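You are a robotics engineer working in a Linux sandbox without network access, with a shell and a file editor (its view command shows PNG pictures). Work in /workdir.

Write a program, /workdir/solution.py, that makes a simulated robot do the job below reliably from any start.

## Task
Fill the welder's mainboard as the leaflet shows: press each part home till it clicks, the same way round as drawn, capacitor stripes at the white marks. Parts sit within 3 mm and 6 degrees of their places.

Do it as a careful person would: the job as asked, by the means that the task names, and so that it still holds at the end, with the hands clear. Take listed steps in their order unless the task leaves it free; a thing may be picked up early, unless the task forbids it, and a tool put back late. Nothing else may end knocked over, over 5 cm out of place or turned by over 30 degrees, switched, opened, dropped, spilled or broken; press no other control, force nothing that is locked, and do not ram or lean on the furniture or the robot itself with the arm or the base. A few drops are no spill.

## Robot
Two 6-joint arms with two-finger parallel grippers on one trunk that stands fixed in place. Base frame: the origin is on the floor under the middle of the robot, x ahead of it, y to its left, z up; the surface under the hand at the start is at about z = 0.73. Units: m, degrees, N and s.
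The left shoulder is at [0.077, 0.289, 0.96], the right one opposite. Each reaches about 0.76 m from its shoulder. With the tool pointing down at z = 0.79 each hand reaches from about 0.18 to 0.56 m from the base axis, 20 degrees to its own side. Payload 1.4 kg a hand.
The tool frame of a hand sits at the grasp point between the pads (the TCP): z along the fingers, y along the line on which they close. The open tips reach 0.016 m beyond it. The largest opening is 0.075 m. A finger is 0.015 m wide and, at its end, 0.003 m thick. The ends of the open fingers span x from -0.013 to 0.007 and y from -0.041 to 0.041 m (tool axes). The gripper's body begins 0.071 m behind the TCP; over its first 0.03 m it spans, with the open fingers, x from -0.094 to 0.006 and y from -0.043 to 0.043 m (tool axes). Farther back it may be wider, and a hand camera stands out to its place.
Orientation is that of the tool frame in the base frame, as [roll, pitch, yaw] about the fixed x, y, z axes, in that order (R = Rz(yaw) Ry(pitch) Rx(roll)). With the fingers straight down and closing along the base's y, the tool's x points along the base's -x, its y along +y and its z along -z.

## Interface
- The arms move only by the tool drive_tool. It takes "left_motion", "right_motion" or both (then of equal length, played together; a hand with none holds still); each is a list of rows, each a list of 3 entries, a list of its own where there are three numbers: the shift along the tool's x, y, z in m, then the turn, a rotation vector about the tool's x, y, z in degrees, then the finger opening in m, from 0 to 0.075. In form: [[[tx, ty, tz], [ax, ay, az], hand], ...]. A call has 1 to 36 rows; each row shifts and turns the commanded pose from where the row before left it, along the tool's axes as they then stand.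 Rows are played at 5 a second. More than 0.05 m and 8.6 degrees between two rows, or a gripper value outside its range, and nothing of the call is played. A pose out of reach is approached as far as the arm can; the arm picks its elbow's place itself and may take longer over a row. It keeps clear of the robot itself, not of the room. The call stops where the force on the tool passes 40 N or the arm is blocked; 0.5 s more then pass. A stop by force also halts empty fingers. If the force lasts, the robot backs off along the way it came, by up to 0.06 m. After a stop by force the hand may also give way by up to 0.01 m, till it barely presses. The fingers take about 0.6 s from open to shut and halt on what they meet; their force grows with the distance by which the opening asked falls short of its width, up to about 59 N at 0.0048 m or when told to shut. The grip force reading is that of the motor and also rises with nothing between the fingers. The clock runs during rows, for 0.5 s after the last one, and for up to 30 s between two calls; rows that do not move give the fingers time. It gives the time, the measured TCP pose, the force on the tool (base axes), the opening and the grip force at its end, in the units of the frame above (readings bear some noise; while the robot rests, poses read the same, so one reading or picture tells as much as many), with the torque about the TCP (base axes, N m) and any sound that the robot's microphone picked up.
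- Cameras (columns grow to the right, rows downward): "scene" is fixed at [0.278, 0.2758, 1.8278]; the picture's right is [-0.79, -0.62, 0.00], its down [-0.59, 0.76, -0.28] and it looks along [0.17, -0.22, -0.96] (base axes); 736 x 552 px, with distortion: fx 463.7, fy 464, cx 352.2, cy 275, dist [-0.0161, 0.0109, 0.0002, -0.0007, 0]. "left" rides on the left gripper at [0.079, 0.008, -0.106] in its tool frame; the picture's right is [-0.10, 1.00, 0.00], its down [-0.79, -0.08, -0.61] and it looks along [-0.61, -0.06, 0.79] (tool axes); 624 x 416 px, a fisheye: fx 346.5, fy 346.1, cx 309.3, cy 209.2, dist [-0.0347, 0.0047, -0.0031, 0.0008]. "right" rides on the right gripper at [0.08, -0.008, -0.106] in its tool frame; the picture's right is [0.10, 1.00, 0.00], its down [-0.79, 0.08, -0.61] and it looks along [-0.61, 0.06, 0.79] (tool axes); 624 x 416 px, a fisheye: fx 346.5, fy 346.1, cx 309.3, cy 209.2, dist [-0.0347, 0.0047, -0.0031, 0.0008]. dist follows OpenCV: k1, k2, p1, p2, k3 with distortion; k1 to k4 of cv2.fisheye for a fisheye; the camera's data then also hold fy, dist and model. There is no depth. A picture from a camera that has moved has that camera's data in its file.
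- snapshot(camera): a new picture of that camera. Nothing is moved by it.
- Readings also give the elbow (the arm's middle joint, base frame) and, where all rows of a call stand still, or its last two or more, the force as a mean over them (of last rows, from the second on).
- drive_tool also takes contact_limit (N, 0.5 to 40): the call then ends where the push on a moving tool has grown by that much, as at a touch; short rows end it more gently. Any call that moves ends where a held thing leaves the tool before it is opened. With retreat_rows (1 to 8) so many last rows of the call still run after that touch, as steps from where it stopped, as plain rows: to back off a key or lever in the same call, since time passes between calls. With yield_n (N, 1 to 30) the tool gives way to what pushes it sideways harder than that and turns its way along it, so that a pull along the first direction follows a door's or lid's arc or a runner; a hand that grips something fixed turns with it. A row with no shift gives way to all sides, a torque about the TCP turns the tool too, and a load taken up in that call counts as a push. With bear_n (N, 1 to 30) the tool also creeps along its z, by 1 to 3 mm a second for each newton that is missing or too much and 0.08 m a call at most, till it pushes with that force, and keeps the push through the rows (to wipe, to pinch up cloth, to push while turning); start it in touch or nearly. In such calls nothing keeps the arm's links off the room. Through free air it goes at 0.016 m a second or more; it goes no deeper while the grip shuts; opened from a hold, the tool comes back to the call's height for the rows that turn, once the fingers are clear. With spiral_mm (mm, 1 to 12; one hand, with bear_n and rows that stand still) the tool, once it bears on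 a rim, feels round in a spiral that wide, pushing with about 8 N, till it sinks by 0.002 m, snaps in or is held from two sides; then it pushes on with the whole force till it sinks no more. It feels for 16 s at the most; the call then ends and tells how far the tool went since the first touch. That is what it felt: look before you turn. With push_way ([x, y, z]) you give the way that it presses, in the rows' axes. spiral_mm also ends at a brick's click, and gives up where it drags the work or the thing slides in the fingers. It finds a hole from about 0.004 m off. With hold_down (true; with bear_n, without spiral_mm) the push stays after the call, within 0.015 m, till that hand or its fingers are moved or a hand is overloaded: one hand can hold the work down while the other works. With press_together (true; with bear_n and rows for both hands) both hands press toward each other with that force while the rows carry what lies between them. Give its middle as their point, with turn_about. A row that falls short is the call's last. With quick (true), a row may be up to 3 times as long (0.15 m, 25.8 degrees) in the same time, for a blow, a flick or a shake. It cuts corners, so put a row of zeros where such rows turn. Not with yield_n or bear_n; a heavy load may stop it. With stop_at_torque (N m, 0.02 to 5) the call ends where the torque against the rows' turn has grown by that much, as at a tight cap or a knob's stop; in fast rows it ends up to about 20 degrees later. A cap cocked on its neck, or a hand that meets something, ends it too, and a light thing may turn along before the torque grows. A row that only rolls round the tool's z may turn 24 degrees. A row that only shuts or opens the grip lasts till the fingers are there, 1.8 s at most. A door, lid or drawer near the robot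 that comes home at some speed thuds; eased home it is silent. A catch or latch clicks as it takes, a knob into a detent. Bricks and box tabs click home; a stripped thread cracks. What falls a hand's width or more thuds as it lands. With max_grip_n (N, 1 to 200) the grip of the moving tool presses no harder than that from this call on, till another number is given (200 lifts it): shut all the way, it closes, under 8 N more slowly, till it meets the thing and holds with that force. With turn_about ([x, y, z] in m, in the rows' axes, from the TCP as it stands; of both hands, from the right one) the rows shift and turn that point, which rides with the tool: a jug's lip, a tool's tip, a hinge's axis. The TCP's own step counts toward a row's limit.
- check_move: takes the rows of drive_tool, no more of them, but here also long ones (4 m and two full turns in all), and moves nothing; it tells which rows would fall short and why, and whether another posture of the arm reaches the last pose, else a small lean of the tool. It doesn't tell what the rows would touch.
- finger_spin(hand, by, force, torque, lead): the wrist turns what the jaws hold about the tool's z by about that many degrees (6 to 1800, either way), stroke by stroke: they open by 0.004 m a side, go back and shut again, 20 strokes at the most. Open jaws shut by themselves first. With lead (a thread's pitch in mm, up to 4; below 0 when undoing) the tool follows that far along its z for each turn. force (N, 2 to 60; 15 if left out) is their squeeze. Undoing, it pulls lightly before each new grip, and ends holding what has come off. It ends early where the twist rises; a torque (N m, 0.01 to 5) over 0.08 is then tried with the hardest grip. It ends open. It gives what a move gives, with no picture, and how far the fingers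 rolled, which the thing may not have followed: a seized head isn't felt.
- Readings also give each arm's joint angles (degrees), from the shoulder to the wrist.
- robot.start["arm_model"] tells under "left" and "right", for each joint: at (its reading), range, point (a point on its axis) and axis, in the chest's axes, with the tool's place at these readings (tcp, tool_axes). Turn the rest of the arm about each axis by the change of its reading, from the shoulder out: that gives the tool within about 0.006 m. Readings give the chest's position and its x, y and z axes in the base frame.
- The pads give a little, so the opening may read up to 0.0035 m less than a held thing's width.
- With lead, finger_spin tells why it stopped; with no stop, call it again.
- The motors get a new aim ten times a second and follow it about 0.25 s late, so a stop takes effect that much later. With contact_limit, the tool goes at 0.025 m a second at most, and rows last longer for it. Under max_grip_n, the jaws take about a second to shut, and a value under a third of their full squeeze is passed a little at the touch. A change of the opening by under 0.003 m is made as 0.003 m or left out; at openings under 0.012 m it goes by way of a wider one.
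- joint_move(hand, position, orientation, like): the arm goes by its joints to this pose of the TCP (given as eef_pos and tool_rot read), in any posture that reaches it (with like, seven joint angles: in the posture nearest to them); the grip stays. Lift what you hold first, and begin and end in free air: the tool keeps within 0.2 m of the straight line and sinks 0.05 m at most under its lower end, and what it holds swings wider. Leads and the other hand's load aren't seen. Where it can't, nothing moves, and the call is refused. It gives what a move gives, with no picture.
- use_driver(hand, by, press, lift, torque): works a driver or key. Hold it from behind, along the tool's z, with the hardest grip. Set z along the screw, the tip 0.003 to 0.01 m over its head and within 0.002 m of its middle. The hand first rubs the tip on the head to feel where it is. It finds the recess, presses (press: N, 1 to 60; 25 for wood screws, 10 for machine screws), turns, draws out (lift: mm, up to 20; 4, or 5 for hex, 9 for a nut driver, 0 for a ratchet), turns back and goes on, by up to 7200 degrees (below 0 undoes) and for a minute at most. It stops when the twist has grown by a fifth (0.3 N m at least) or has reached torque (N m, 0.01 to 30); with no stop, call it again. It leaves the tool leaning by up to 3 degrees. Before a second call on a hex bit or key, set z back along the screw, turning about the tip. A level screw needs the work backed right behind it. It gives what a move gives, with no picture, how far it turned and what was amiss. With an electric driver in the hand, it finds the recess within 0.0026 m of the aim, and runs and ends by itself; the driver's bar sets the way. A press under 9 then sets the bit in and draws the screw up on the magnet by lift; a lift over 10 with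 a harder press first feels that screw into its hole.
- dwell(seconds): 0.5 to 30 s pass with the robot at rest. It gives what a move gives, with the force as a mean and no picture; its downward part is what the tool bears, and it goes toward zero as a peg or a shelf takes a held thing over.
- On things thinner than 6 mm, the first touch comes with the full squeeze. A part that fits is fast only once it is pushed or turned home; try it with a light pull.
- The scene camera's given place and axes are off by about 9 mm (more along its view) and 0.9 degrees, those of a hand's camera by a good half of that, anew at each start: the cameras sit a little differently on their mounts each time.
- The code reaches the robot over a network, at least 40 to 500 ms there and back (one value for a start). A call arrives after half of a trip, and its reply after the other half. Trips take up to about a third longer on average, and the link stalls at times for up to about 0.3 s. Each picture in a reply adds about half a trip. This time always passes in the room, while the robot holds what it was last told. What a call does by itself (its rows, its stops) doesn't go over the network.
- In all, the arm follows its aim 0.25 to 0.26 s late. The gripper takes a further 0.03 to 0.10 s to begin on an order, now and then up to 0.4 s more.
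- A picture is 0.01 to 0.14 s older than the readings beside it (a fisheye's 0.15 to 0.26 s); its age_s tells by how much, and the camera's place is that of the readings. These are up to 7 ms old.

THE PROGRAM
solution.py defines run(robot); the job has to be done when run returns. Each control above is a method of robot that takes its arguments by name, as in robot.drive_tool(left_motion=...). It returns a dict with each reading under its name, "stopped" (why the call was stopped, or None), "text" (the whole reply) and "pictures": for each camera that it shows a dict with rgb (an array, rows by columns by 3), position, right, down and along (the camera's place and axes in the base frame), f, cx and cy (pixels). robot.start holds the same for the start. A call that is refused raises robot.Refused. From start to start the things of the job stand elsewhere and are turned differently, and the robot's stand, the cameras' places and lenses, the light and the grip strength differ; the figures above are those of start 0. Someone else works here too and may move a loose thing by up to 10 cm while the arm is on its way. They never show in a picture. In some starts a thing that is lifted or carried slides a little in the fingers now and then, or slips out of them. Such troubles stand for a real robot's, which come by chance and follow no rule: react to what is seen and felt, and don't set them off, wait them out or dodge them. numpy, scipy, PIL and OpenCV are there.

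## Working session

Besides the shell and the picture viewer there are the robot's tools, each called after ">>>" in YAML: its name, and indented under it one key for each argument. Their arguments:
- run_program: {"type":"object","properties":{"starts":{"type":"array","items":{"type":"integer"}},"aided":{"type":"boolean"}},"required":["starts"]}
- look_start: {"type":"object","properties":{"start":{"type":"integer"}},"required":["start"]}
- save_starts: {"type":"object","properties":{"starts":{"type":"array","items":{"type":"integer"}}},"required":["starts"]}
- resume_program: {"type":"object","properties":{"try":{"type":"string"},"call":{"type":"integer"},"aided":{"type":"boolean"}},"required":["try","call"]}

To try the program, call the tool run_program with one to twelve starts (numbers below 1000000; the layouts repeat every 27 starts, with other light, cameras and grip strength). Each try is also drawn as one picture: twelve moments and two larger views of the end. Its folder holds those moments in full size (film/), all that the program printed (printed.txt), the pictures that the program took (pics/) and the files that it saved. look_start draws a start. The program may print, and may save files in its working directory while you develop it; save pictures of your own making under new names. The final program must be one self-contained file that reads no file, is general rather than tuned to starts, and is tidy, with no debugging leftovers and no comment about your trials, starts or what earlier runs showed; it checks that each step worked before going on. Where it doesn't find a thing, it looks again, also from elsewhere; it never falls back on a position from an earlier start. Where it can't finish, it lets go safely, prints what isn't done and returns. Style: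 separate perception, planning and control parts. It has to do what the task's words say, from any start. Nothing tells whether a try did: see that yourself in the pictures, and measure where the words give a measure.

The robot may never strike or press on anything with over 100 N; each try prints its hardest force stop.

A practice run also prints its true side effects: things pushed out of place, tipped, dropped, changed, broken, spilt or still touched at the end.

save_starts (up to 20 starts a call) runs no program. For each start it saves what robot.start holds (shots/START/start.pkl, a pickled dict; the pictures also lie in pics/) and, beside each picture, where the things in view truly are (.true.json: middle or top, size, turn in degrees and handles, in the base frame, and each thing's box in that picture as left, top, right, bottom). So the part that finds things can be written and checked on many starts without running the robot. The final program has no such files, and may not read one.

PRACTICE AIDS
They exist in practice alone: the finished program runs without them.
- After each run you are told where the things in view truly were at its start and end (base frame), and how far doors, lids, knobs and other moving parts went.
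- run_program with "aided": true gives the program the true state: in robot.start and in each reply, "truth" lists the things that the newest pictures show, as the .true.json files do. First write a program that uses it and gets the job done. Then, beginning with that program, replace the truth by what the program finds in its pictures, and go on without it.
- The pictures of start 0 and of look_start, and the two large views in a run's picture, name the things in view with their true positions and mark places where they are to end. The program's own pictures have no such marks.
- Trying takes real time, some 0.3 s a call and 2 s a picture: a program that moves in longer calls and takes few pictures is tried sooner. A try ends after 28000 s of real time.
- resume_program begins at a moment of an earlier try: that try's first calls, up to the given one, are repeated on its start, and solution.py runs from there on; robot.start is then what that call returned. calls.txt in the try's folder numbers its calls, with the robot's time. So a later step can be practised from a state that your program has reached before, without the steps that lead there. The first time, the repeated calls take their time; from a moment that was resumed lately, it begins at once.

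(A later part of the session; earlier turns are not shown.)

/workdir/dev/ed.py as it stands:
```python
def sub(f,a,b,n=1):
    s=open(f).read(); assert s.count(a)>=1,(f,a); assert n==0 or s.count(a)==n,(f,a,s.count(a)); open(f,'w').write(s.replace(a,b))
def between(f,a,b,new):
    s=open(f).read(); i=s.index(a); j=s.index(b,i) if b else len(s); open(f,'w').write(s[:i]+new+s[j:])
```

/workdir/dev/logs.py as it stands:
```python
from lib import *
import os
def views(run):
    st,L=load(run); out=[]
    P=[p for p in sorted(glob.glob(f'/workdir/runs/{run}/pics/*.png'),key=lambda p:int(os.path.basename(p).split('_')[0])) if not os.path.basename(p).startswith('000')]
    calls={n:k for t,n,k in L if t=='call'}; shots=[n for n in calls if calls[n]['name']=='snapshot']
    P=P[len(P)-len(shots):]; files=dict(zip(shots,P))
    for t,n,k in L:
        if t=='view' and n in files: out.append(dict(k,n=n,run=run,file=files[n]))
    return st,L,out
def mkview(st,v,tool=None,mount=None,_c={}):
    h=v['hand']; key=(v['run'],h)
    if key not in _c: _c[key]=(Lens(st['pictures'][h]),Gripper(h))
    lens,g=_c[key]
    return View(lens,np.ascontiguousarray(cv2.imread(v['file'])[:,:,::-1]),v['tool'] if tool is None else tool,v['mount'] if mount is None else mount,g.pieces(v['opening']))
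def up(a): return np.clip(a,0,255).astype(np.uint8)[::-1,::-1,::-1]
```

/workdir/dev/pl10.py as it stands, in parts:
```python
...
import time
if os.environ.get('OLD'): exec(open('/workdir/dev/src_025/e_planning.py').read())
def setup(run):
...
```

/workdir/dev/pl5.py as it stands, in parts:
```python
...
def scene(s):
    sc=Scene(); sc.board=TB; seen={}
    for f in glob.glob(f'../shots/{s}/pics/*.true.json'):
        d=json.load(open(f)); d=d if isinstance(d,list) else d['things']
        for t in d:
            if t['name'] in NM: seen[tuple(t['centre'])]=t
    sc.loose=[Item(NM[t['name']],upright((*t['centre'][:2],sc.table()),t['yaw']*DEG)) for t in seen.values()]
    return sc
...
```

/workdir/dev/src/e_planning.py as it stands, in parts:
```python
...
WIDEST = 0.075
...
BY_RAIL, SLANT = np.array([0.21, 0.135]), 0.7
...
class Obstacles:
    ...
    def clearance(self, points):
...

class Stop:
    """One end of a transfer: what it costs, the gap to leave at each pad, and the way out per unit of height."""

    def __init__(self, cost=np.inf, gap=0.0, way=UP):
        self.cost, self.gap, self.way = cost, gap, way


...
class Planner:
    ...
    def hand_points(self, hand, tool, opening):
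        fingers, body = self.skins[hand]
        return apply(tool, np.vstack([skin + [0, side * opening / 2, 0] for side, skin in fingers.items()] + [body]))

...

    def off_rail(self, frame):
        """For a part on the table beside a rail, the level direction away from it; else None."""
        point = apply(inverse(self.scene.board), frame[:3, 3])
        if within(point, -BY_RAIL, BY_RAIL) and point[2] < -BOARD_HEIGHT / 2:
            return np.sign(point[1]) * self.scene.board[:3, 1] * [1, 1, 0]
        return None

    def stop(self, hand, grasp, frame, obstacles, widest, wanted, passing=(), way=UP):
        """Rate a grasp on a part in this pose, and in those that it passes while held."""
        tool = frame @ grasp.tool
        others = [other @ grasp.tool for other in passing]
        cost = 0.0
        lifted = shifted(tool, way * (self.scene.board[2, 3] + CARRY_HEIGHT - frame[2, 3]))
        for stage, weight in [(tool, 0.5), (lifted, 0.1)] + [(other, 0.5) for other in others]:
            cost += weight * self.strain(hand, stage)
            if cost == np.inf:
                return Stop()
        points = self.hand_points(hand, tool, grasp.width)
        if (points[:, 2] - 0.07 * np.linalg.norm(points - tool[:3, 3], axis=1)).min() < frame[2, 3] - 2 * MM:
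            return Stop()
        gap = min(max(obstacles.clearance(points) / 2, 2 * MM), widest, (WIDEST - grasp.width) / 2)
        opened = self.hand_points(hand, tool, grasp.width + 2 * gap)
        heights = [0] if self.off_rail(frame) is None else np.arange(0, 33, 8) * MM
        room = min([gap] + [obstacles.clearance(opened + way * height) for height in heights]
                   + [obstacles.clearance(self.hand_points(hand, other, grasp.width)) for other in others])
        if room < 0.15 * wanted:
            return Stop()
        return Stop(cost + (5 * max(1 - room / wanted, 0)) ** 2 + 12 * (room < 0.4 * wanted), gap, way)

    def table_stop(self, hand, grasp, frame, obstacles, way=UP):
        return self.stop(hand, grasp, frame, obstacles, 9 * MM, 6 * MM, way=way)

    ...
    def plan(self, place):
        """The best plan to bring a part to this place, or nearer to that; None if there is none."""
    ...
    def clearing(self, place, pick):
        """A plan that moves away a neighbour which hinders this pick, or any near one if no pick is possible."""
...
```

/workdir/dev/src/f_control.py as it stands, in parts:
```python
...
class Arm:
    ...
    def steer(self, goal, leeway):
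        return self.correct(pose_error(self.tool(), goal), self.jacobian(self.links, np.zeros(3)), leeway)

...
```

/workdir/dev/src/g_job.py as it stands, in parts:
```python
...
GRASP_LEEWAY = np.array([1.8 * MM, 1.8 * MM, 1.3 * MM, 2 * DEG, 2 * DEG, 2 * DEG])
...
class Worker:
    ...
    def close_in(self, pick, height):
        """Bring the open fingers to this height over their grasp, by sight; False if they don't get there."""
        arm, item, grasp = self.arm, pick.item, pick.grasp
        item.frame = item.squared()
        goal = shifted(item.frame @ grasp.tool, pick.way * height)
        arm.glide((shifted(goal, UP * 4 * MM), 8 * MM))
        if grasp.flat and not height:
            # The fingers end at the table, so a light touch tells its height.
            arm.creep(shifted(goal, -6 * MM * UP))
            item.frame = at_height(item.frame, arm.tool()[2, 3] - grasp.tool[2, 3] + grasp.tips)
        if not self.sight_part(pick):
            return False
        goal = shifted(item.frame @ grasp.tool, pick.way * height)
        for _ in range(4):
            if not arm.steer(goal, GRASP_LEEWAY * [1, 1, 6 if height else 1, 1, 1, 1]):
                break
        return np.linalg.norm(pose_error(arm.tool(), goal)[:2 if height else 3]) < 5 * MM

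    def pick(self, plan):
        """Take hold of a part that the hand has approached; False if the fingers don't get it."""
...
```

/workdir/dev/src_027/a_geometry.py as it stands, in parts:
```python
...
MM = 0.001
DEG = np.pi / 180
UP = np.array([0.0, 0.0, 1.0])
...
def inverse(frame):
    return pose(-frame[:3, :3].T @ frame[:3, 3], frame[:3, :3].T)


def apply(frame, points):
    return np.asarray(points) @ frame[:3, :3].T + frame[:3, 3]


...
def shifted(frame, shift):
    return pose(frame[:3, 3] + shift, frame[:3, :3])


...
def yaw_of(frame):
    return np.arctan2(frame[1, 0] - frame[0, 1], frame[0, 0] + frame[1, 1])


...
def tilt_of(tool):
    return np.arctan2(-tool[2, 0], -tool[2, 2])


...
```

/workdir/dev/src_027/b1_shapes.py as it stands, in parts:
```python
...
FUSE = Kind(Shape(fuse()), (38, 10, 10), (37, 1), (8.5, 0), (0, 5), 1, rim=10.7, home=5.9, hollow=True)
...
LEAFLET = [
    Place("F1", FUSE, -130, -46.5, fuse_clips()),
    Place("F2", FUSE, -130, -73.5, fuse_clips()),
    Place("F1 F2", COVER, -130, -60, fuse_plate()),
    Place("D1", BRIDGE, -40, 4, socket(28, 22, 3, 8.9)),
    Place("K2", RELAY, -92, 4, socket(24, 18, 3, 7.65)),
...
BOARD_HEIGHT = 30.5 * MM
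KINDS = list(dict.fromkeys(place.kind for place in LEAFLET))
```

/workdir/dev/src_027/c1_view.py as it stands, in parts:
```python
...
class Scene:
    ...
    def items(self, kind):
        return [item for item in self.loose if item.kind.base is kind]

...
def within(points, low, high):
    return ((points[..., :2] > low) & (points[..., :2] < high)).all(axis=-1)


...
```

View /tmp/a.png

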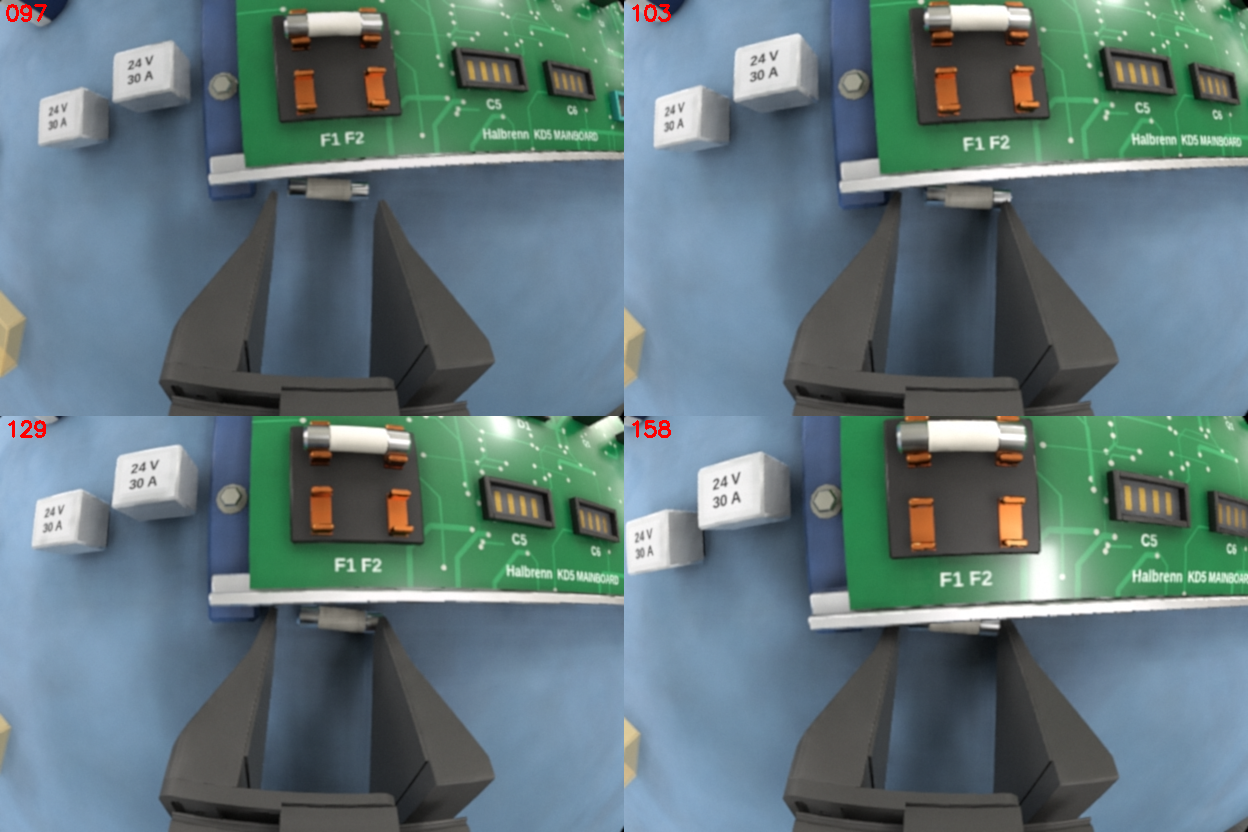

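```bash
cd /workdir/dev; cp -r src src_029; python3 - <<'E'
from ed import *
f='src/e_planning.py'
sub(f,'''class Stop:
    """One end''','''def way_in(way, height):
    """Where the tool is, from its grasp, at this height on its way in; a slanting way stays a little off the rail."""
    return way * height + (way - UP) * 3 * MM


class Stop:
    """One end''')
between(f,"        gap = min(max(obstacles.clearance(points) / 2","    def table_stop",'''        widest = min(widest, (WIDEST - grasp.width) / 2)
        gaps, heights = [min(max(obstacles.clearance(points) / 2, 2 * MM), widest)], [0]
        if self.off_rail(frame) is not None:
            # A rail that runs along the jaws doesn't keep them from opening wider.
            gaps, heights = gaps + [min(gaps[0] + extra * MM, widest) for extra in (2, 4)], np.arange(0, 33, 8) * MM
        passed = [obstacles.clearance(self.hand_points(hand, other, grasp.width)) for other in others]

        def room_with(gap):
            opened = self.hand_points(hand, tool, grasp.width + 2 * gap)
            return min([gap] + passed + [obstacles.clearance(opened + way_in(way, height)) for height in heights])

        room, gap = max(((room_with(gap), gap) for gap in gaps), key=lambda option: option[0] + 0.2 * option[1])
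        if room < 0.15 * wanted:
            return Stop()
        return Stop(cost + (5 * max(1 - room / wanted, 0)) ** 2 + 12 * (room < 0.4 * wanted), gap, way)

''')
f='src/g_job.py'
sub(f,"goal = shifted(item.frame @ grasp.tool, pick.way * height)","goal = shifted(item.frame @ grasp.tool, way_in(pick.way, height))",2)
sub(f,'''            # The fingers end at the table, so a light touch tells its height.
''','''            arm.steer(shifted(goal, UP * 4 * MM), GRASP_LEEWAY * [1.5, 1.5, 6, 2, 2, 2])
            # The fingers end at the table, so a light touch tells its height.
''')
E
./mk.sh dv_2.py; cat > pl13.py <<'E'
from pl10 import *
for run in ('029_start20','029_start74'):
  pl,sc=setup(run)
  item=min(sc.items(FUSE),key=lambda i:-i.frame[0,3]); print(item.frame[:3,3]*1000,yaw_of(item.frame)/DEG, sc.board[:3,3]*1000,yaw_of(sc.board)/DEG)
  sc.loose=[i for i in sc.loose if i is item or i.kind is not FUSE]; sc.filled.append(LEAFLET[0])
  f0=item.frame
  for dx in (-8,-4,0,2,4,6,9):
    item.frame=shifted(f0,[dx*MM,0,0])
    t=time.time(); p=pl.plan(LEAFLET[1]); q=pl.clearing(LEAFLET[1],p and p.pick); t=time.time()-t
    print(dx,round(t,1),end=' ')
    for x in (p,q):
      if x: print(x.pick.hand,x.pick.item.kind.name,round(tilt_of(x.pick.grasp.tool)/DEG),x.pick.way.round(1),'gap',round(x.pick.gap/MM,1),'cost',round(x.pick.cost,1),round(x.cost,1),'direct' if x.place else x.spot[:2,3].round(2),end=' | ')
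    print()
E
python3 pl13.py; head -12 lib.py
```

```text
[421.53 149.84 729.32] -100.14142198005668 [532.33  12.67 760.2 ] -91.33986203438009
-8 1.3 left fuse 30 [-0.7  0.   1. ] gap 6.0 cost 4.3 6.8 direct | 
-4 4.5 right fuse -30 [-0.7  0.   1. ] gap 5.3 cost 6.0 6.6 [0.36 0.16] | 
0 4.5 right fuse -30 [-0.7  0.   1. ] gap 4.0 cost 9.2 9.8 [0.36 0.16] | 
2 4.7 right fuse -30 [-0.7  0.   1. ] gap 2.0 cost 28.2 28.8 [0.36 0.16] | 
4 4.9 right fuse -30 [-0.7  0.   1. ] gap 2.0 cost 34.7 35.3 [0.36 0.16] | 
6 9.9 left relay 0 [0. 0. 1.] gap 5.4 cost 1.1 1.1 [ 0.36 -0.04] | 
9 10.5 left relay 0 [0. 0. 1.] gap 5.4 cost 1.1 1.1 [ 0.36 -0.04] | 
[413.11 148.15 725.7 ] -99.05419833677533 [524.94  11.67 755.92] -90.99728579488735
-8 1.4 left fuse 30 [-0.7  0.   1. ] gap 6.0 cost 3.0 5.5 direct | 
-4 5.2 left fuse 40 [-0.7  0.   1. ] gap 4.1 cost 4.7 4.9 [0.36 0.16] | 
0 5.3 right fuse -30 [-0.7  0.   1. ] gap 4.0 cost 6.4 7.1 [0.36 0.16] | 
2 5.3 left fuse 45 [-0.7  0.   1. ] gap 6.0 cost 27.4 28.4 [0.36 0.16] | 
4 5.2 right fuse -30 [-0.7  0.   1. ] gap 2.0 cost 32.2 32.9 [0.36 0.16] | 
6 10.4 left relay 0 [0. 0. 1.] gap 5.4 cost 1.2 1.4 [ 0.36 -0.04] | 
9 10.4 left relay 0 [0. 0. 1.] gap 5.4 cost 1.2 1.4 [ 0.36 -0.04] | 
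import glob,pickle,sys
for _f in sorted(glob.glob('/workdir/dev/src/*.py')): exec(compile(open(_f).read(),_f,'exec'))
from data import *
np.set_printoptions(precision=2,suppress=True,linewidth=220)
def mmdeg(error): return (error * np.repeat([1 / MM, 1 / DEG], 3)).round(1)
```

```bash
cd /workdir/dev; sed -i 's#src_025/e_planning#src_027/e_planning#' pl10.py; R=$(cd ../runs; ls -d 024_* 025_* 026_* | tr '\n' ' '); echo $R; (nice python3 pl10.py $R > /tmp/new.txt 2>&1; OLD=1 nice python3 pl10.py $R > /tmp/old.txt 2>&1) > /dev/null 2>&1 &
```

```text
024_start59 024_start81 024_start82 024_start83 024_start85 024_start88 024_start89 024_start90 024_start94 024_start95 024_start97 024_start98 025_start100 025_start108 025_start109 025_start110 025_start115 025_start121 025_start81 025_start91 025_start92 025_start93 025_start96 025_start99 026_start108 026_start111 026_start112 026_start113 026_start114 026_start116 026_start117 026_start118 026_start122 026_start126 026_start135 026_start81
```

>>> run_program:
  starts: [20,74,101,128]
  aided: true

```text
start 20: the program ran to its end; ended at 273 s after 127 calls; force stops 0; side effects: none; picture: runs/030_start20/film.png
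truly, at the start (base frame, m): bus capacitor middle [0.567, 0.24, 0.755], turned -122.0 degrees; bus capacitor middle [0.679, 0.31, 0.755], turned -103.0 degrees; bus capacitor middle [0.56, 0.325, 0.755], turned -95.0 degrees; bus capacitor middle [0.647, 0.43, 0.755], turned -109.0 degrees; auxiliary transformer middle [0.609, -0.225, 0.751], turned -72.0 degrees; mains choke middle [0.575, -0.333, 0.753], turned -85.0 degrees; plug-in relay middle [0.464, 0.28, 0.747], turned -91.0 degrees; plug-in relay middle [0.475, 0.232, 0.747], turned -90.0 degrees; diode bridge middle [0.462, 0.393, 0.739], turned -60.0 degrees; clip-on heat sink middle [0.466, -0.207, 0.748], turned -68.0 degrees; clip-on heat sink middle [0.419, -0.236, 0.748], turned -100.0 degrees; gate driver card middle [0.378, -0.262, 0.752], turned -104.0 degrees; gate driver card middle [0.482, -0.389, 0.752], turned -84.0 degrees; board fuse middle [0.416, 0.155, 0.735], turned -99.0 degrees; board fuse middle [0.373, 0.219, 0.735], turned -118.0 degrees; fuse cover middle [0.346, 0.401, 0.742], turned -128.0 degrees
truly, at the end (base frame, m): bus capacitor middle [0.567, 0.24, 0.755], turned -122.0 degrees; bus capacitor middle [0.679, 0.31, 0.755], turned -103.0 degrees; bus capacitor middle [0.56, 0.325, 0.755], turned -95.0 degrees; bus capacitor middle [0.647, 0.43, 0.755], turned -109.0 degrees; auxiliary transformer middle [0.609, -0.225, 0.751], turned -72.0 degrees; mains choke middle [0.575, -0.333, 0.753], turned -85.0 degrees; plug-in relay middle [0.464, 0.28, 0.747], turned -91.0 degrees; plug-in relay middle [0.475, 0.232, 0.747], turned -90.0 degrees; diode bridge middle [0.462, 0.393, 0.739], turned -60.0 degrees; clip-on heat sink middle [0.466, -0.207, 0.748], turned -68.0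 degrees; clip-on heat sink middle [0.419, -0.236, 0.748], turned -100.0 degrees; gate driver card middle [0.378, -0.262, 0.752], turned -104.0 degrees; gate driver card middle [0.482, -0.389, 0.752], turned -84.0 degrees; board fuse middle [0.455, 0.151, 0.771], turned -90.0 degrees; board fuse middle [0.482, 0.151, 0.772], turned -90.0 degrees; fuse cover middle [0.346, 0.401, 0.742], turned -128.0 degrees
Not seated: F1 F2, D1, K2, K1, X1, X2, C5, C6, Q1, Q2, G1, G2, L1, T1, C4, C3, C2, C1
cpu 42

start 74: the program ran to its end; ended at 439 s after 205 calls; force stops 0; side effects: none; picture: runs/030_start74/film.png
truly, at the start (base frame, m): bus capacitor middle [0.567, 0.24, 0.755], turned -122.0 degrees; bus capacitor middle [0.679, 0.31, 0.755], turned -103.0 degrees; bus capacitor middle [0.56, 0.325, 0.755], turned -95.0 degrees; bus capacitor middle [0.647, 0.43, 0.755], turned -109.0 degrees; auxiliary transformer middle [0.609, -0.225, 0.751], turned -72.0 degrees; mains choke middle [0.575, -0.333, 0.753], turned -85.0 degrees; plug-in relay middle [0.464, 0.28, 0.747], turned -91.0 degrees; plug-in relay middle [0.475, 0.232, 0.747], turned -90.0 degrees; diode bridge middle [0.462, 0.393, 0.739], turned -60.0 degrees; clip-on heat sink middle [0.466, -0.207, 0.748], turned -68.0 degrees; clip-on heat sink middle [0.419, -0.236, 0.748], turned -100.0 degrees; gate driver card middle [0.378, -0.262, 0.752], turned -104.0 degrees; gate driver card middle [0.482, -0.389, 0.752], turned -84.0 degrees; board fuse middle [0.416, 0.155, 0.735], turned -99.0 degrees; board fuse middle [0.373, 0.219, 0.735], turned -118.0 degrees; fuse cover middle [0.346, 0.401, 0.742], turned -128.0 degrees
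truly, at the end (base frame, m): bus capacitor middle [0.567, 0.24, 0.755], turned -122.0 degrees; bus capacitor middle [0.679, 0.31, 0.755], turned -103.0 degrees; bus capacitor middle [0.56, 0.325, 0.755], turned -95.0 degrees; bus capacitor middle [0.647, 0.43, 0.755], turned -109.0 degrees; auxiliary transformer middle [0.609, -0.225, 0.751], turned -72.0 degrees; mains choke middle [0.575, -0.333, 0.753], turned -85.0 degrees; plug-in relay middle [0.464, 0.28, 0.747], turned -91.0 degrees; plug-in relay middle [0.475, 0.232, 0.747], turned -90.0 degrees; diode bridge middle [0.462, 0.393, 0.739], turned -60.0 degrees; clip-on heat sink middle [0.466, -0.207, 0.748], turned -68.0 degrees; clip-on heat sink middle [0.419, -0.236, 0.748], turned -100.0 degrees; gate driver card middle [0.378, -0.262, 0.752], turned -104.0 degrees; gate driver card middle [0.482, -0.389, 0.752], turned -84.0 degrees; board fuse middle [0.455, 0.151, 0.771], turned -90.0 degrees; board fuse middle [0.482, 0.151, 0.771], turned -90.0 degrees; fuse cover middle [0.346, 0.401, 0.742], turned -128.0 degrees
Not seated: F1 F2, D1, K2, K1, X1, X2, C5, C6, Q1, Q2, G1, G2, L1, T1, C4, C3, C2, C1
cpu 89

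start 101: the program ran to its end; ended at 280 s after 134 calls; force stops 0; side effects: none; picture: runs/030_start101/film.png
truly, at the start (base frame, m): bus capacitor middle [0.567, 0.24, 0.755], turned -122.0 degrees; bus capacitor middle [0.679, 0.31, 0.755], turned -103.0 degrees; bus capacitor middle [0.56, 0.325, 0.755], turned -95.0 degrees; bus capacitor middle [0.647, 0.43, 0.755], turned -109.0 degrees; auxiliary transformer middle [0.609, -0.225, 0.751], turned -72.0 degrees; mains choke middle [0.575, -0.333, 0.753], turned -85.0 degrees; plug-in relay middle [0.464, 0.28, 0.747], turned -91.0 degrees; plug-in relay middle [0.475, 0.232, 0.747], turned -90.0 degrees; diode bridge middle [0.462, 0.393, 0.739], turned -60.0 degrees; clip-on heat sink middle [0.466, -0.207, 0.748], turned -68.0 degrees; clip-on heat sink middle [0.419, -0.236, 0.748], turned -100.0 degrees; gate driver card middle [0.378, -0.262, 0.752], turned -104.0 degrees; gate driver card middle [0.482, -0.389, 0.752], turned -84.0 degrees; board fuse middle [0.416, 0.155, 0.735], turned -99.0 degrees; board fuse middle [0.373, 0.219, 0.735], turned -118.0 degrees; fuse cover middle [0.346, 0.401, 0.742], turned -128.0 degrees
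truly, at the end (base frame, m): bus capacitor middle [0.567, 0.24, 0.755], turned -122.0 degrees; bus capacitor middle [0.679, 0.31, 0.755], turned -103.0 degrees; bus capacitor middle [0.56, 0.325, 0.755], turned -95.0 degrees; bus capacitor middle [0.647, 0.43, 0.755], turned -109.0 degrees; auxiliary transformer middle [0.609, -0.225, 0.751], turned -72.0 degrees; mains choke middle [0.575, -0.333, 0.753], turned -85.0 degrees; plug-in relay middle [0.464, 0.28, 0.747], turned -91.0 degrees; plug-in relay middle [0.475, 0.232, 0.747], turned -90.0 degrees; diode bridge middle [0.462, 0.393, 0.739], turned -60.0 degrees; clip-on heat sink middle [0.466, -0.207, 0.748], turned -68.0 degrees; clip-on heat sink middle [0.419, -0.236, 0.748], turned -100.0 degrees; gate driver card middle [0.378, -0.262, 0.752], turned -104.0 degrees; gate driver card middle [0.482, -0.389, 0.752], turned -84.0 degrees; board fuse middle [0.455, 0.151, 0.772], turned -90.0 degrees; board fuse middle [0.482, 0.151, 0.771], turned -90.0 degrees; fuse cover middle [0.346, 0.401, 0.742], turned -128.0 degrees
Not seated: F1 F2, D1, K2, K1, X1, X2, C5, C6, Q1, Q2, G1, G2, L1, T1, C4, C3, C2, C1
cpu 46

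start 128: the program ran to its end; ended at 297 s after 152 calls; force stops 0; side effects: none; picture: runs/030_start128/film.png
truly, at the start (base frame, m): bus capacitor middle [0.567, 0.24, 0.755], turned -122.0 degrees; bus capacitor middle [0.679, 0.31, 0.755], turned -103.0 degrees; bus capacitor middle [0.56, 0.325, 0.755], turned -95.0 degrees; bus capacitor middle [0.647, 0.43, 0.755], turned -109.0 degrees; auxiliary transformer middle [0.609, -0.225, 0.751], turned -72.0 degrees; mains choke middle [0.575, -0.333, 0.753], turned -85.0 degrees; plug-in relay middle [0.464, 0.28, 0.747], turned -91.0 degrees; plug-in relay middle [0.475, 0.232, 0.747], turned -90.0 degrees; diode bridge middle [0.462, 0.393, 0.739], turned -60.0 degrees; clip-on heat sink middle [0.466, -0.207, 0.748], turned -68.0 degrees; clip-on heat sink middle [0.419, -0.236, 0.748], turned -100.0 degrees; gate driver card middle [0.378, -0.262, 0.752], turned -104.0 degrees; gate driver card middle [0.482, -0.389, 0.752], turned -84.0 degrees; board fuse middle [0.416, 0.155, 0.735], turned -99.0 degrees; board fuse middle [0.373, 0.219, 0.735], turned -118.0 degrees; fuse cover middle [0.346, 0.401, 0.742], turned -128.0 degrees
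truly, at the end (base frame, m): bus capacitor middle [0.567, 0.24, 0.755], turned -122.0 degrees; bus capacitor middle [0.679, 0.31, 0.755], turned -103.0 degrees; bus capacitor middle [0.56, 0.325, 0.755], turned -95.0 degrees; bus capacitor middle [0.647, 0.43, 0.755], turned -109.0 degrees; auxiliary transformer middle [0.609, -0.225, 0.751], turned -72.0 degrees; mains choke middle [0.575, -0.333, 0.753], turned -85.0 degrees; plug-in relay middle [0.464, 0.28, 0.747], turned -91.0 degrees; plug-in relay middle [0.475, 0.232, 0.747], turned -90.0 degrees; diode bridge middle [0.462, 0.393, 0.739], turned -60.0 degrees; clip-on heat sink middle [0.466, -0.207, 0.748], turned -68.0 degrees; clip-on heat sink middle [0.419, -0.236, 0.748], turned -100.0 degrees; gate driver card middle [0.378, -0.262, 0.752], turned -104.0 degrees; gate driver card middle [0.482, -0.389, 0.752], turned -84.0 degrees; board fuse middle [0.455, 0.151, 0.771], turned -90.0 degrees; board fuse middle [0.482, 0.151, 0.771], turned -90.0 degrees; fuse cover middle [0.346, 0.401, 0.742], turned -128.0 degrees
Not seated: F1 F2, D1, K2, K1, X1, X2, C5, C6, Q1, Q2, G1, G2, L1, T1, C4, C3, C2, C1
cpu 55
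```

```bash
cd /workdir; for s in 20 74 101 128; do echo "== $s"; grep  "PLAN\|shut\|down\|RESULT\|!!\|search" runs/030_start$s/say.txt | cut -c1-200 | tail -n +7; done; wc -l /tmp/new.txt /tmp/old.txt; diff <(awk '{$NF="";print}' /tmp/old.txt) <(awk '{$NF="";print}' /tmp/new.txt) | cut -c1-220
```

```text
== 20
  68 PLAN F2 right tilt -30 side 0 cost 8.4 [0.416 0.144 0.731] SLANT DETOUR fuse h170 -> fuse [0.36 0.16] h178 t-30
  76 down [ 10.1  -2.9 -21.2  -0.7   0.1   0.3] [-0.5 -0.5  0.1 -0.   0.   1.9] 0.58
  82 down [ 2.1 -3.9  1.  -0.7  0.3 -0.2] [ 1.  -0.1  0.   0.   0.  -1. ] 0.56
  87 shut 36.9 38.0 [ 2.9 -1.  -0.5 -0.3  0.6 -0.3]
  95 set down [ 2.7  2.7  3.9  0.8 -0.8 -0.2] p0.45 -2.9 [0.1, 0.3, -0.1]
  97 PLAN F2 left tilt 10 side -1 cost 0.0 [0.363 0.163 0.727]  
 104 down [  2.1   0.3 -15.3  -0.3  -0.4   0.1] [-0.6 -0.2  0.  -0.   0.1  0.5] 0.87
 107 down [ 2.4 -0.3  1.  -0.2 -0.5  0.4] [-1.  -0.3 -0.1  0.   0.1 -0.6] 0.88
 108 shut 37.0 38.0 [ 0.5 -2.4  0.8 -0.4 -0.4 -0.6]
 109 down [ 1.4 -0.2  0.8 -0.  -0.4 -0. ] [-0.3 -0.2 -0.1 -0.1  0.1  0.9] 0.86
 124 RESULT F2 0
== 74
  69 PLAN F2 right tilt -30 side 0 cost 29.5 [0.416 0.144 0.729] SLANT DETOUR fuse h168 -> fuse [0.36 0.16] h178 t-30
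  77 down [  9.9   0.4 -20.2  -0.2  -0.1  -0. ] [ 1.2  0.   0.1 -0.   0.  -0.7] 0.44
  81 down [ 5.2 -2.1  0.9  0.2  0.3 -0. ] [ 0.9  0.3 -0.1  0.   0.  -0.4] 0.5
  86 shut 0.0 38.0 [ 4.  -2.1 -0.3 -0.   0.5 -0.2]
  95 search left (0.33, 0.08, 0.95, 0, 0) [('fuse', array([0.419, 0.141, 0.728]), -101, 0.77)]
  95 PLAN F2 right tilt -30 side 0 cost 29.0 [0.419 0.141 0.728] SLANT DETOUR fuse h169 -> fuse [0.36 0.12] h178 t-30
 103 down [ 11.5   1.3 -18.   -0.2  -0.2   0.4] [ 0.7 -0.6  0.  -0.   0.   0.3] 0.52
 107 down [ 8.4 -7.3  1.1 -0.4  0.5 -0.8] [ 1.   0.6 -0.   0.   0.   0.1] 0.55
 119 search left (0.33, 0.08, 0.95, 0, 0) [('fuse', array([0.42 , 0.141, 0.727]), -100, 0.83)]
 119 PLAN F2 right tilt -20 side 0 cost 30.0 [0.42  0.141 0.727] SLANT DETOUR fuse h170 -> fuse [0.36 0.12] h178 t-20
 127 down [ 11.9  -0.8 -20.   -0.3   0.3  -0.1] [1.6 7.8 0.  0.  0.  1. ] 0.87
 133 down [ 7.6 -4.8  0.9  1.1  1.6 -1.1] [ 2.3 -3.1  0.   0.   0.  -0.1] 0.91
 145 search left (0.33, 0.08, 0.95, 0, 0) [('fuse', array([0.421, 0.139, 0.726]), -99, 0.83)]
 145 PLAN F2 right tilt -30 side 0 cost 33.0 [0.421 0.139 0.726] SLANT DETOUR fuse h171 -> fuse [0.36 0.12] h178 t-30
 153 down [ 11.4   1.4 -16.9   0.1  -0.5   0.1] [-0.7 -0.7  0.  -0.   0.  -1.2] 0.63
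 157 down [ 6.6 -0.5  1.1  0.7  0.1 -0.3] [ 1.1 -0.3  0.  -0.   0.  -2.8] 0.57
 162 shut 36.8 38.0 [ 7.1 -1.7  0.1 -0.7  0.3 -1.8]
 171 set down [ 2.6  4.9  3.3  0.7 -0.9 -0.1] p0.60 -1.8 [-1.0, -1.1, 0.4]
 173 PLAN F2 left tilt 10 side -1 cost 0.0 [0.363 0.125 0.726]  
 181 down [  0.4   1.1 -18.6  -0.1   0.1   0.2] [-1.4 -1.5 -0.   0.   0.1 -0.5] 0.82
 184 down [-0.2 -0.8  0.9 -0.2 -0.  -0.1] [-1.  -0.2 -0.1  0.1  0.1 -0.2] 0.86
 185 shut 36.8 38.0 [-2.4 -1.4  1.1  0.1 -0.  -0.5]
 186 down [-1.6 -1.   0.3 -0.  -0.  -0.1] [ 0.5  0.9 -0.   0.1  0.  -1. ] 0.86
 202 RESULT F2 0
== 101
  60 shut 36.8 38.0 [-1.1  0.6  0.9 -0.   0.2  0.6]
  61 down [0.3 0.1 1.2 0.1 0.1 0. ] [-1.1  0.3 -0.   0.   0.1  0.4] 0.94
  76 RESULT F1 0
  78 PLAN F2 right tilt -30 side 0 cost 27.4 [0.417 0.144 0.73 ] SLANT DETOUR fuse h169 -> fuse [0.36 0.16] h178 t-30
  86 down [ 10.8  -2.6 -22.1  -0.9  -0.1   0.2] [ 0.2 -0.3  0.1 -0.   0.   0.5] 0.5
  90 down [ 4.  -1.2  1.1  0.1  0.6 -0.4] [ 1.2 -0.2  0.   0.   0.  -0.7] 0.58
  93 shut 36.8 38.0 [ 3.3 -1.4 -0.  -0.5  1.1 -0.7]
 101 set down [ 1.6  4.2  5.4  1.1 -0.7 -0. ] p0.52 -1.0 [-0.6, -1.4, -0.1]
 103 PLAN F2 left tilt 10 side -1 cost 0.0 [0.362 0.164 0.728]  
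 110 down [  0.1   0.4 -16.7   0.1  -0.1   0.2] [-0.7 -1.  -0.  -0.   0.1  0.3] 0.85
 113 down [-1.1 -0.3  1.3  0.2  0.3  0. ] [-1.2  0.4 -0.3  0.1  0.  -0.7] 0.86
 115 shut 36.8 38.0 [-0.4  0.8 -0.   0.3 -0.2 -0.2]
 116 down [-0.9 -0.3 -0.2  0.   0.  -0.1] [ 0.1  0.1 -0.2  0.   0.  -0. ] 0.86
 131 RESULT F2 0
== 128
  71 PLAN F2 right tilt -30 side 0 cost 25.7 [0.416 0.143 0.73 ] SLANT DETOUR fuse h169 -> fuse [0.36 0.12] h178 t-30
  79 down [ 11.1  -1.2 -20.3  -0.3  -0.3  -0.2] [ 1.2  0.5  0.1 -0.   0.1  0.1] 0.59
  83 down [ 5.8 -8.6  1.2 -0.6  0.6 -0.6] [-0.5 -1.2 -0.2  0.1  0.  -2.3] 0.46
  93 search left (0.33, 0.08, 0.95, 0, 0) [('fuse', array([0.417, 0.144, 0.728]), -101, 0.92)]
  93 PLAN F2 right tilt -30 side 0 cost 29.2 [0.417 0.144 0.728] SLANT DETOUR fuse h169 -> fuse [0.36 0.16] h178 t-30
 101 down [ 11.6   0.2 -15.2   0.1  -0.1   0. ] [ 0.9 -0.3  0.1 -0.   0.   0.4] 0.5
 105 down [ 5.3 -5.1  0.9  0.   0.4 -0.5] [ 0.2 -1.2 -0.2  0.1  0.  -0. ] 0.68
 110 shut 36.7 38.0 [ 3.8 -0.4  1.9  0.6 -0.4  0.1]
 119 set down [ 2.3  0.1  6.7 -0.3 -1.7 -0.3] p0.51 -3.5 [0.0, 0.9, 0.0]
 121 PLAN F2 left tilt 10 side -1 cost 0.0 [0.362 0.16  0.728]  
 128 down [  1.8  -0.3 -17.2  -0.   -0.3   0.2] [ 0.6 -0.9  0.  -0.   0.1  0.3] 0.8
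 132 down [ 0.2 -0.2  1.   0.1  0.2 -0.1] [-2.   0.8 -0.   0.   0.1 -0.6] 0.88
 133 shut 36.7 38.0 [-2.2  0.3  1.  -0.1  0.3 -0.5]
 134 down [-1.8 -0.   1.   0.   0.2  0. ] [ 0.1 -0.2 -0.1  0.   0.1 -0.2] 0.91
 149 RESULT F2 0
  36 /tmp/new.txt
  21 /tmp/old.txt
  57 total
3,4c3,4
< 024_start82 C5:r35/1 C6:det0 C6:l25/0 Q2:r25/9 C4:l40/20 
< 024_start83 F2:l0/7 K2:l25/8 K1:l40/9 C5:r35/1 C6:r25/0 T1:r35/9 C4:l40/2 
---
> 024_start82 C5:r35/1 C6:det0 C6:l25/0 C4:l40/20 
> 024_start83 F2:l0/7 C5:r35/1 C6:r25/0 T1:r35/9 C4:l40/2 
8c8
< 024_start90 K1:l45/12 C5:l15/2 C6:r25/0 G2:det4 T1:det6 C4:l40/4 
---
> 024_start90 C5:l15/2 C6:r25/0 G2:det4 T1:det6 C4:l40/4 
11,12c11,12
< 024_start97 K1:l20/9 C5:l10/2 C6:r25/0 Q2:r40/9 C4:l40/4 
< 024_start98 D1:det0 C5:r35/2 C6:r25/0 C4:l40/3 
---
> 024_start97 K1:l20/9 C5:l10/2 C6:r25/0 C4:l40/4 
> 024_start98 D1:det0 C5:r35/1 C6:r25/0 C4:l40/3 
16c16
< 025_start110 F2:l0/6 K2:l25/8 K1:l40/9 C5:r35/1 C6:r25/0 T1:det6 C4:l40/2 
---
> 025_start110 F2:l0/6 C5:r35/1 C6:r25/0 T1:det6 C4:l40/2 
20c20
< 025_start91 K1:l40/11 C5:r35/2 C6:det1 C6:l20/0 C4:l40/3 
---
> 025_start91 C5:l30/1 C6:det1 C6:l20/0 C4:l40/3 
21a22,36
> 025_start93 F1:det1 F2:det1 F1 F2:det3 D1:det3 C5:l-5/3 C6:r25/0 Q2:det7 T1:r35/27 C4:l20/0 
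> 025_start96 C5:det0 C5:l20/0 C6:det0 C6:l20/0 G2:r30/6 C4:l40/2 
> 025_start99 C5:r35/1 C6:r20/2 Q2:det1 G2:r25/6 C4:l40/4 
> 026_start108 F2:det1 C5:r35/1 C6:r25/1 L1:det7 C4:l40/3 
> 026_start111 D1:det0 C5:l35/2 C6:r30/1 C4:l40/3 
> 026_start112 C5:l10/1 C6:r25/0 C4:l40/3 
> 026_start113 C5:r40/2 C6:r30/2 T1:det4 C4:l40/3 
> 026_start114 C5:r35/1 C6:det0 C6:l20/0 C4:l40/4 
> 026_start116 C5:r30/1 C6:r20/0 C4:l45/38 
> 026_start117 C5:l15/2 C6:r25/0 G2:r30/8 T1:det5 C4:l40/3 
> 026_start118 K1:det3 C5:l30/1 C6:det0 C6:l20/0 C4:l40/3 
> 026_start122 F2:l10/6 C5:r40/3 C6:r30/1 T1:det3 C4:l40/4 
> 026_start126 C5:r35/1 C6:r20/4 Q2:det1 G2:r20/7 C4:l40/3 
> 026_start135 F2:det1 C5:r35/2 C6:r25/1 L1:det10 C4:l40/3 
> 026_start81 F2:det1 C5:r35/1 C6:r25/1 L1:det11 C4:l40/3 
```

```bash
cd /workdir/dev; cp -r src src_030; pkill -f pl10.py; python3 - <<'E'
from ed import *
f='src/e_planning.py'
sub(f,'''    def off_rail(self, frame):
        """For a part on the table beside a rail, the level direction away from it; else None."""
        point = apply(inverse(self.scene.board), frame[:3, 3])
        if within(point, -BY_RAIL, BY_RAIL) and point[2] < -BOARD_HEIGHT / 2:''','''    def off_rail(self, grasp, frame):
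        """For a low part on the table beside a rail, the level direction away from it; else None."""
        point = apply(inverse(self.scene.board), frame[:3, 3])
        if grasp.flat and within(point, -BY_RAIL, BY_RAIL) and point[2] < -BOARD_HEIGHT / 2:''')
sub(f,"self.off_rail(frame)","self.off_rail(grasp, frame)",2)
sub(f,"np.arange(0, 33, 8) * MM","np.arange(0, 57, 8) * MM")
E
python3 -c "
from lib import *
print([(k.name,round(k.tips/MM,1)) for k in KINDS]); print([(s.name,round(s.tips/MM,1)) for k in KINDS for s in k.stances if s.tips<3*MM])"
(python3 pl10.py 024_start82 024_start83 025_start91 026_start116 025_start93 > /tmp/new2.txt &  OLD=1 python3 pl10.py 026_start116 025_start93 026_start122 026_start108 > /tmp/old2.txt; wait); cat /tmp/new2.txt; echo; cat /tmp/old2.txt
```

```text
[('fuse', 1.0), ('cover', 5.0), ('bridge', 9.5), ('relay', 12.0), ('terminal_4', 10.5), ('terminal_2', 10.5), ('snubber', 11.0), ('heat_sink', 9.0), ('card', 12.0), ('choke', 15.0), ('transformer', 13.0), ('capacitor', 20.0)]
[('fuse', 1.0), ('cover/4', 1.0), ('bridge/0', 1.0), ('bridge/2', 1.0), ('bridge/4', 1.0), ('relay/0', 1.0), ('relay/2', 1.0), ('relay/4', 1.0), ('terminal_4/0', 1.0), ('terminal_4/2', 1.0), ('terminal_4/4', 1.0), ('terminal_2/0', 1.0), ('terminal_2/1', 1.0), ('terminal_2/2', 1.0), ('terminal_2/3', 1.0), ('terminal_2/4', 1.0), ('snubber/0', 1.0), ('snubber/2', 1.0), ('snubber/4', 1.0), ('heat_sink/0', 1.0), ('heat_sink/2', 1.0), ('card/0', 1.0), ('card/2', 1.0), ('choke/0', 1.0), ('choke/2', 1.0)]
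024_start82 C5:r35/1 C6:det0 C6:l25/0 Q2:r25/9 C4:l40/20 16
024_start83 F2:l0/7 K2:l25/8 K1:l40/9 C5:r35/1 C6:r25/0 T1:r35/9 C4:l40/2 10
025_start91 K1:l40/11 C5:l30/1 C6:det1 C6:l20/0 C4:l40/3 12
026_start116 C5:r30/1 C6:r20/0 C4:l45/38 16
025_start93 F1:det1 F2:det1 F1 F2:det3 D1:det3 C5:l-5/3 C6:r25/0 Q2:det7 T1:r35/27 C4:l20/0 20

026_start116 C5:r30/1 C6:r20/0 C4:l45/38 16
025_start93 F1:det1 F2:det1 F1 F2:det3 D1:det3 C5:l-5/3 C6:r25/0 Q2:det7 T1:r35/27 C4:l20/0 19
026_start122 F2:l10/6 C5:r40/3 C6:r30/1 T1:det3 C4:l40/4 9
026_start108 F2:det1 C5:r35/1 C6:r25/1 L1:det7 C4:l40/3 10
```

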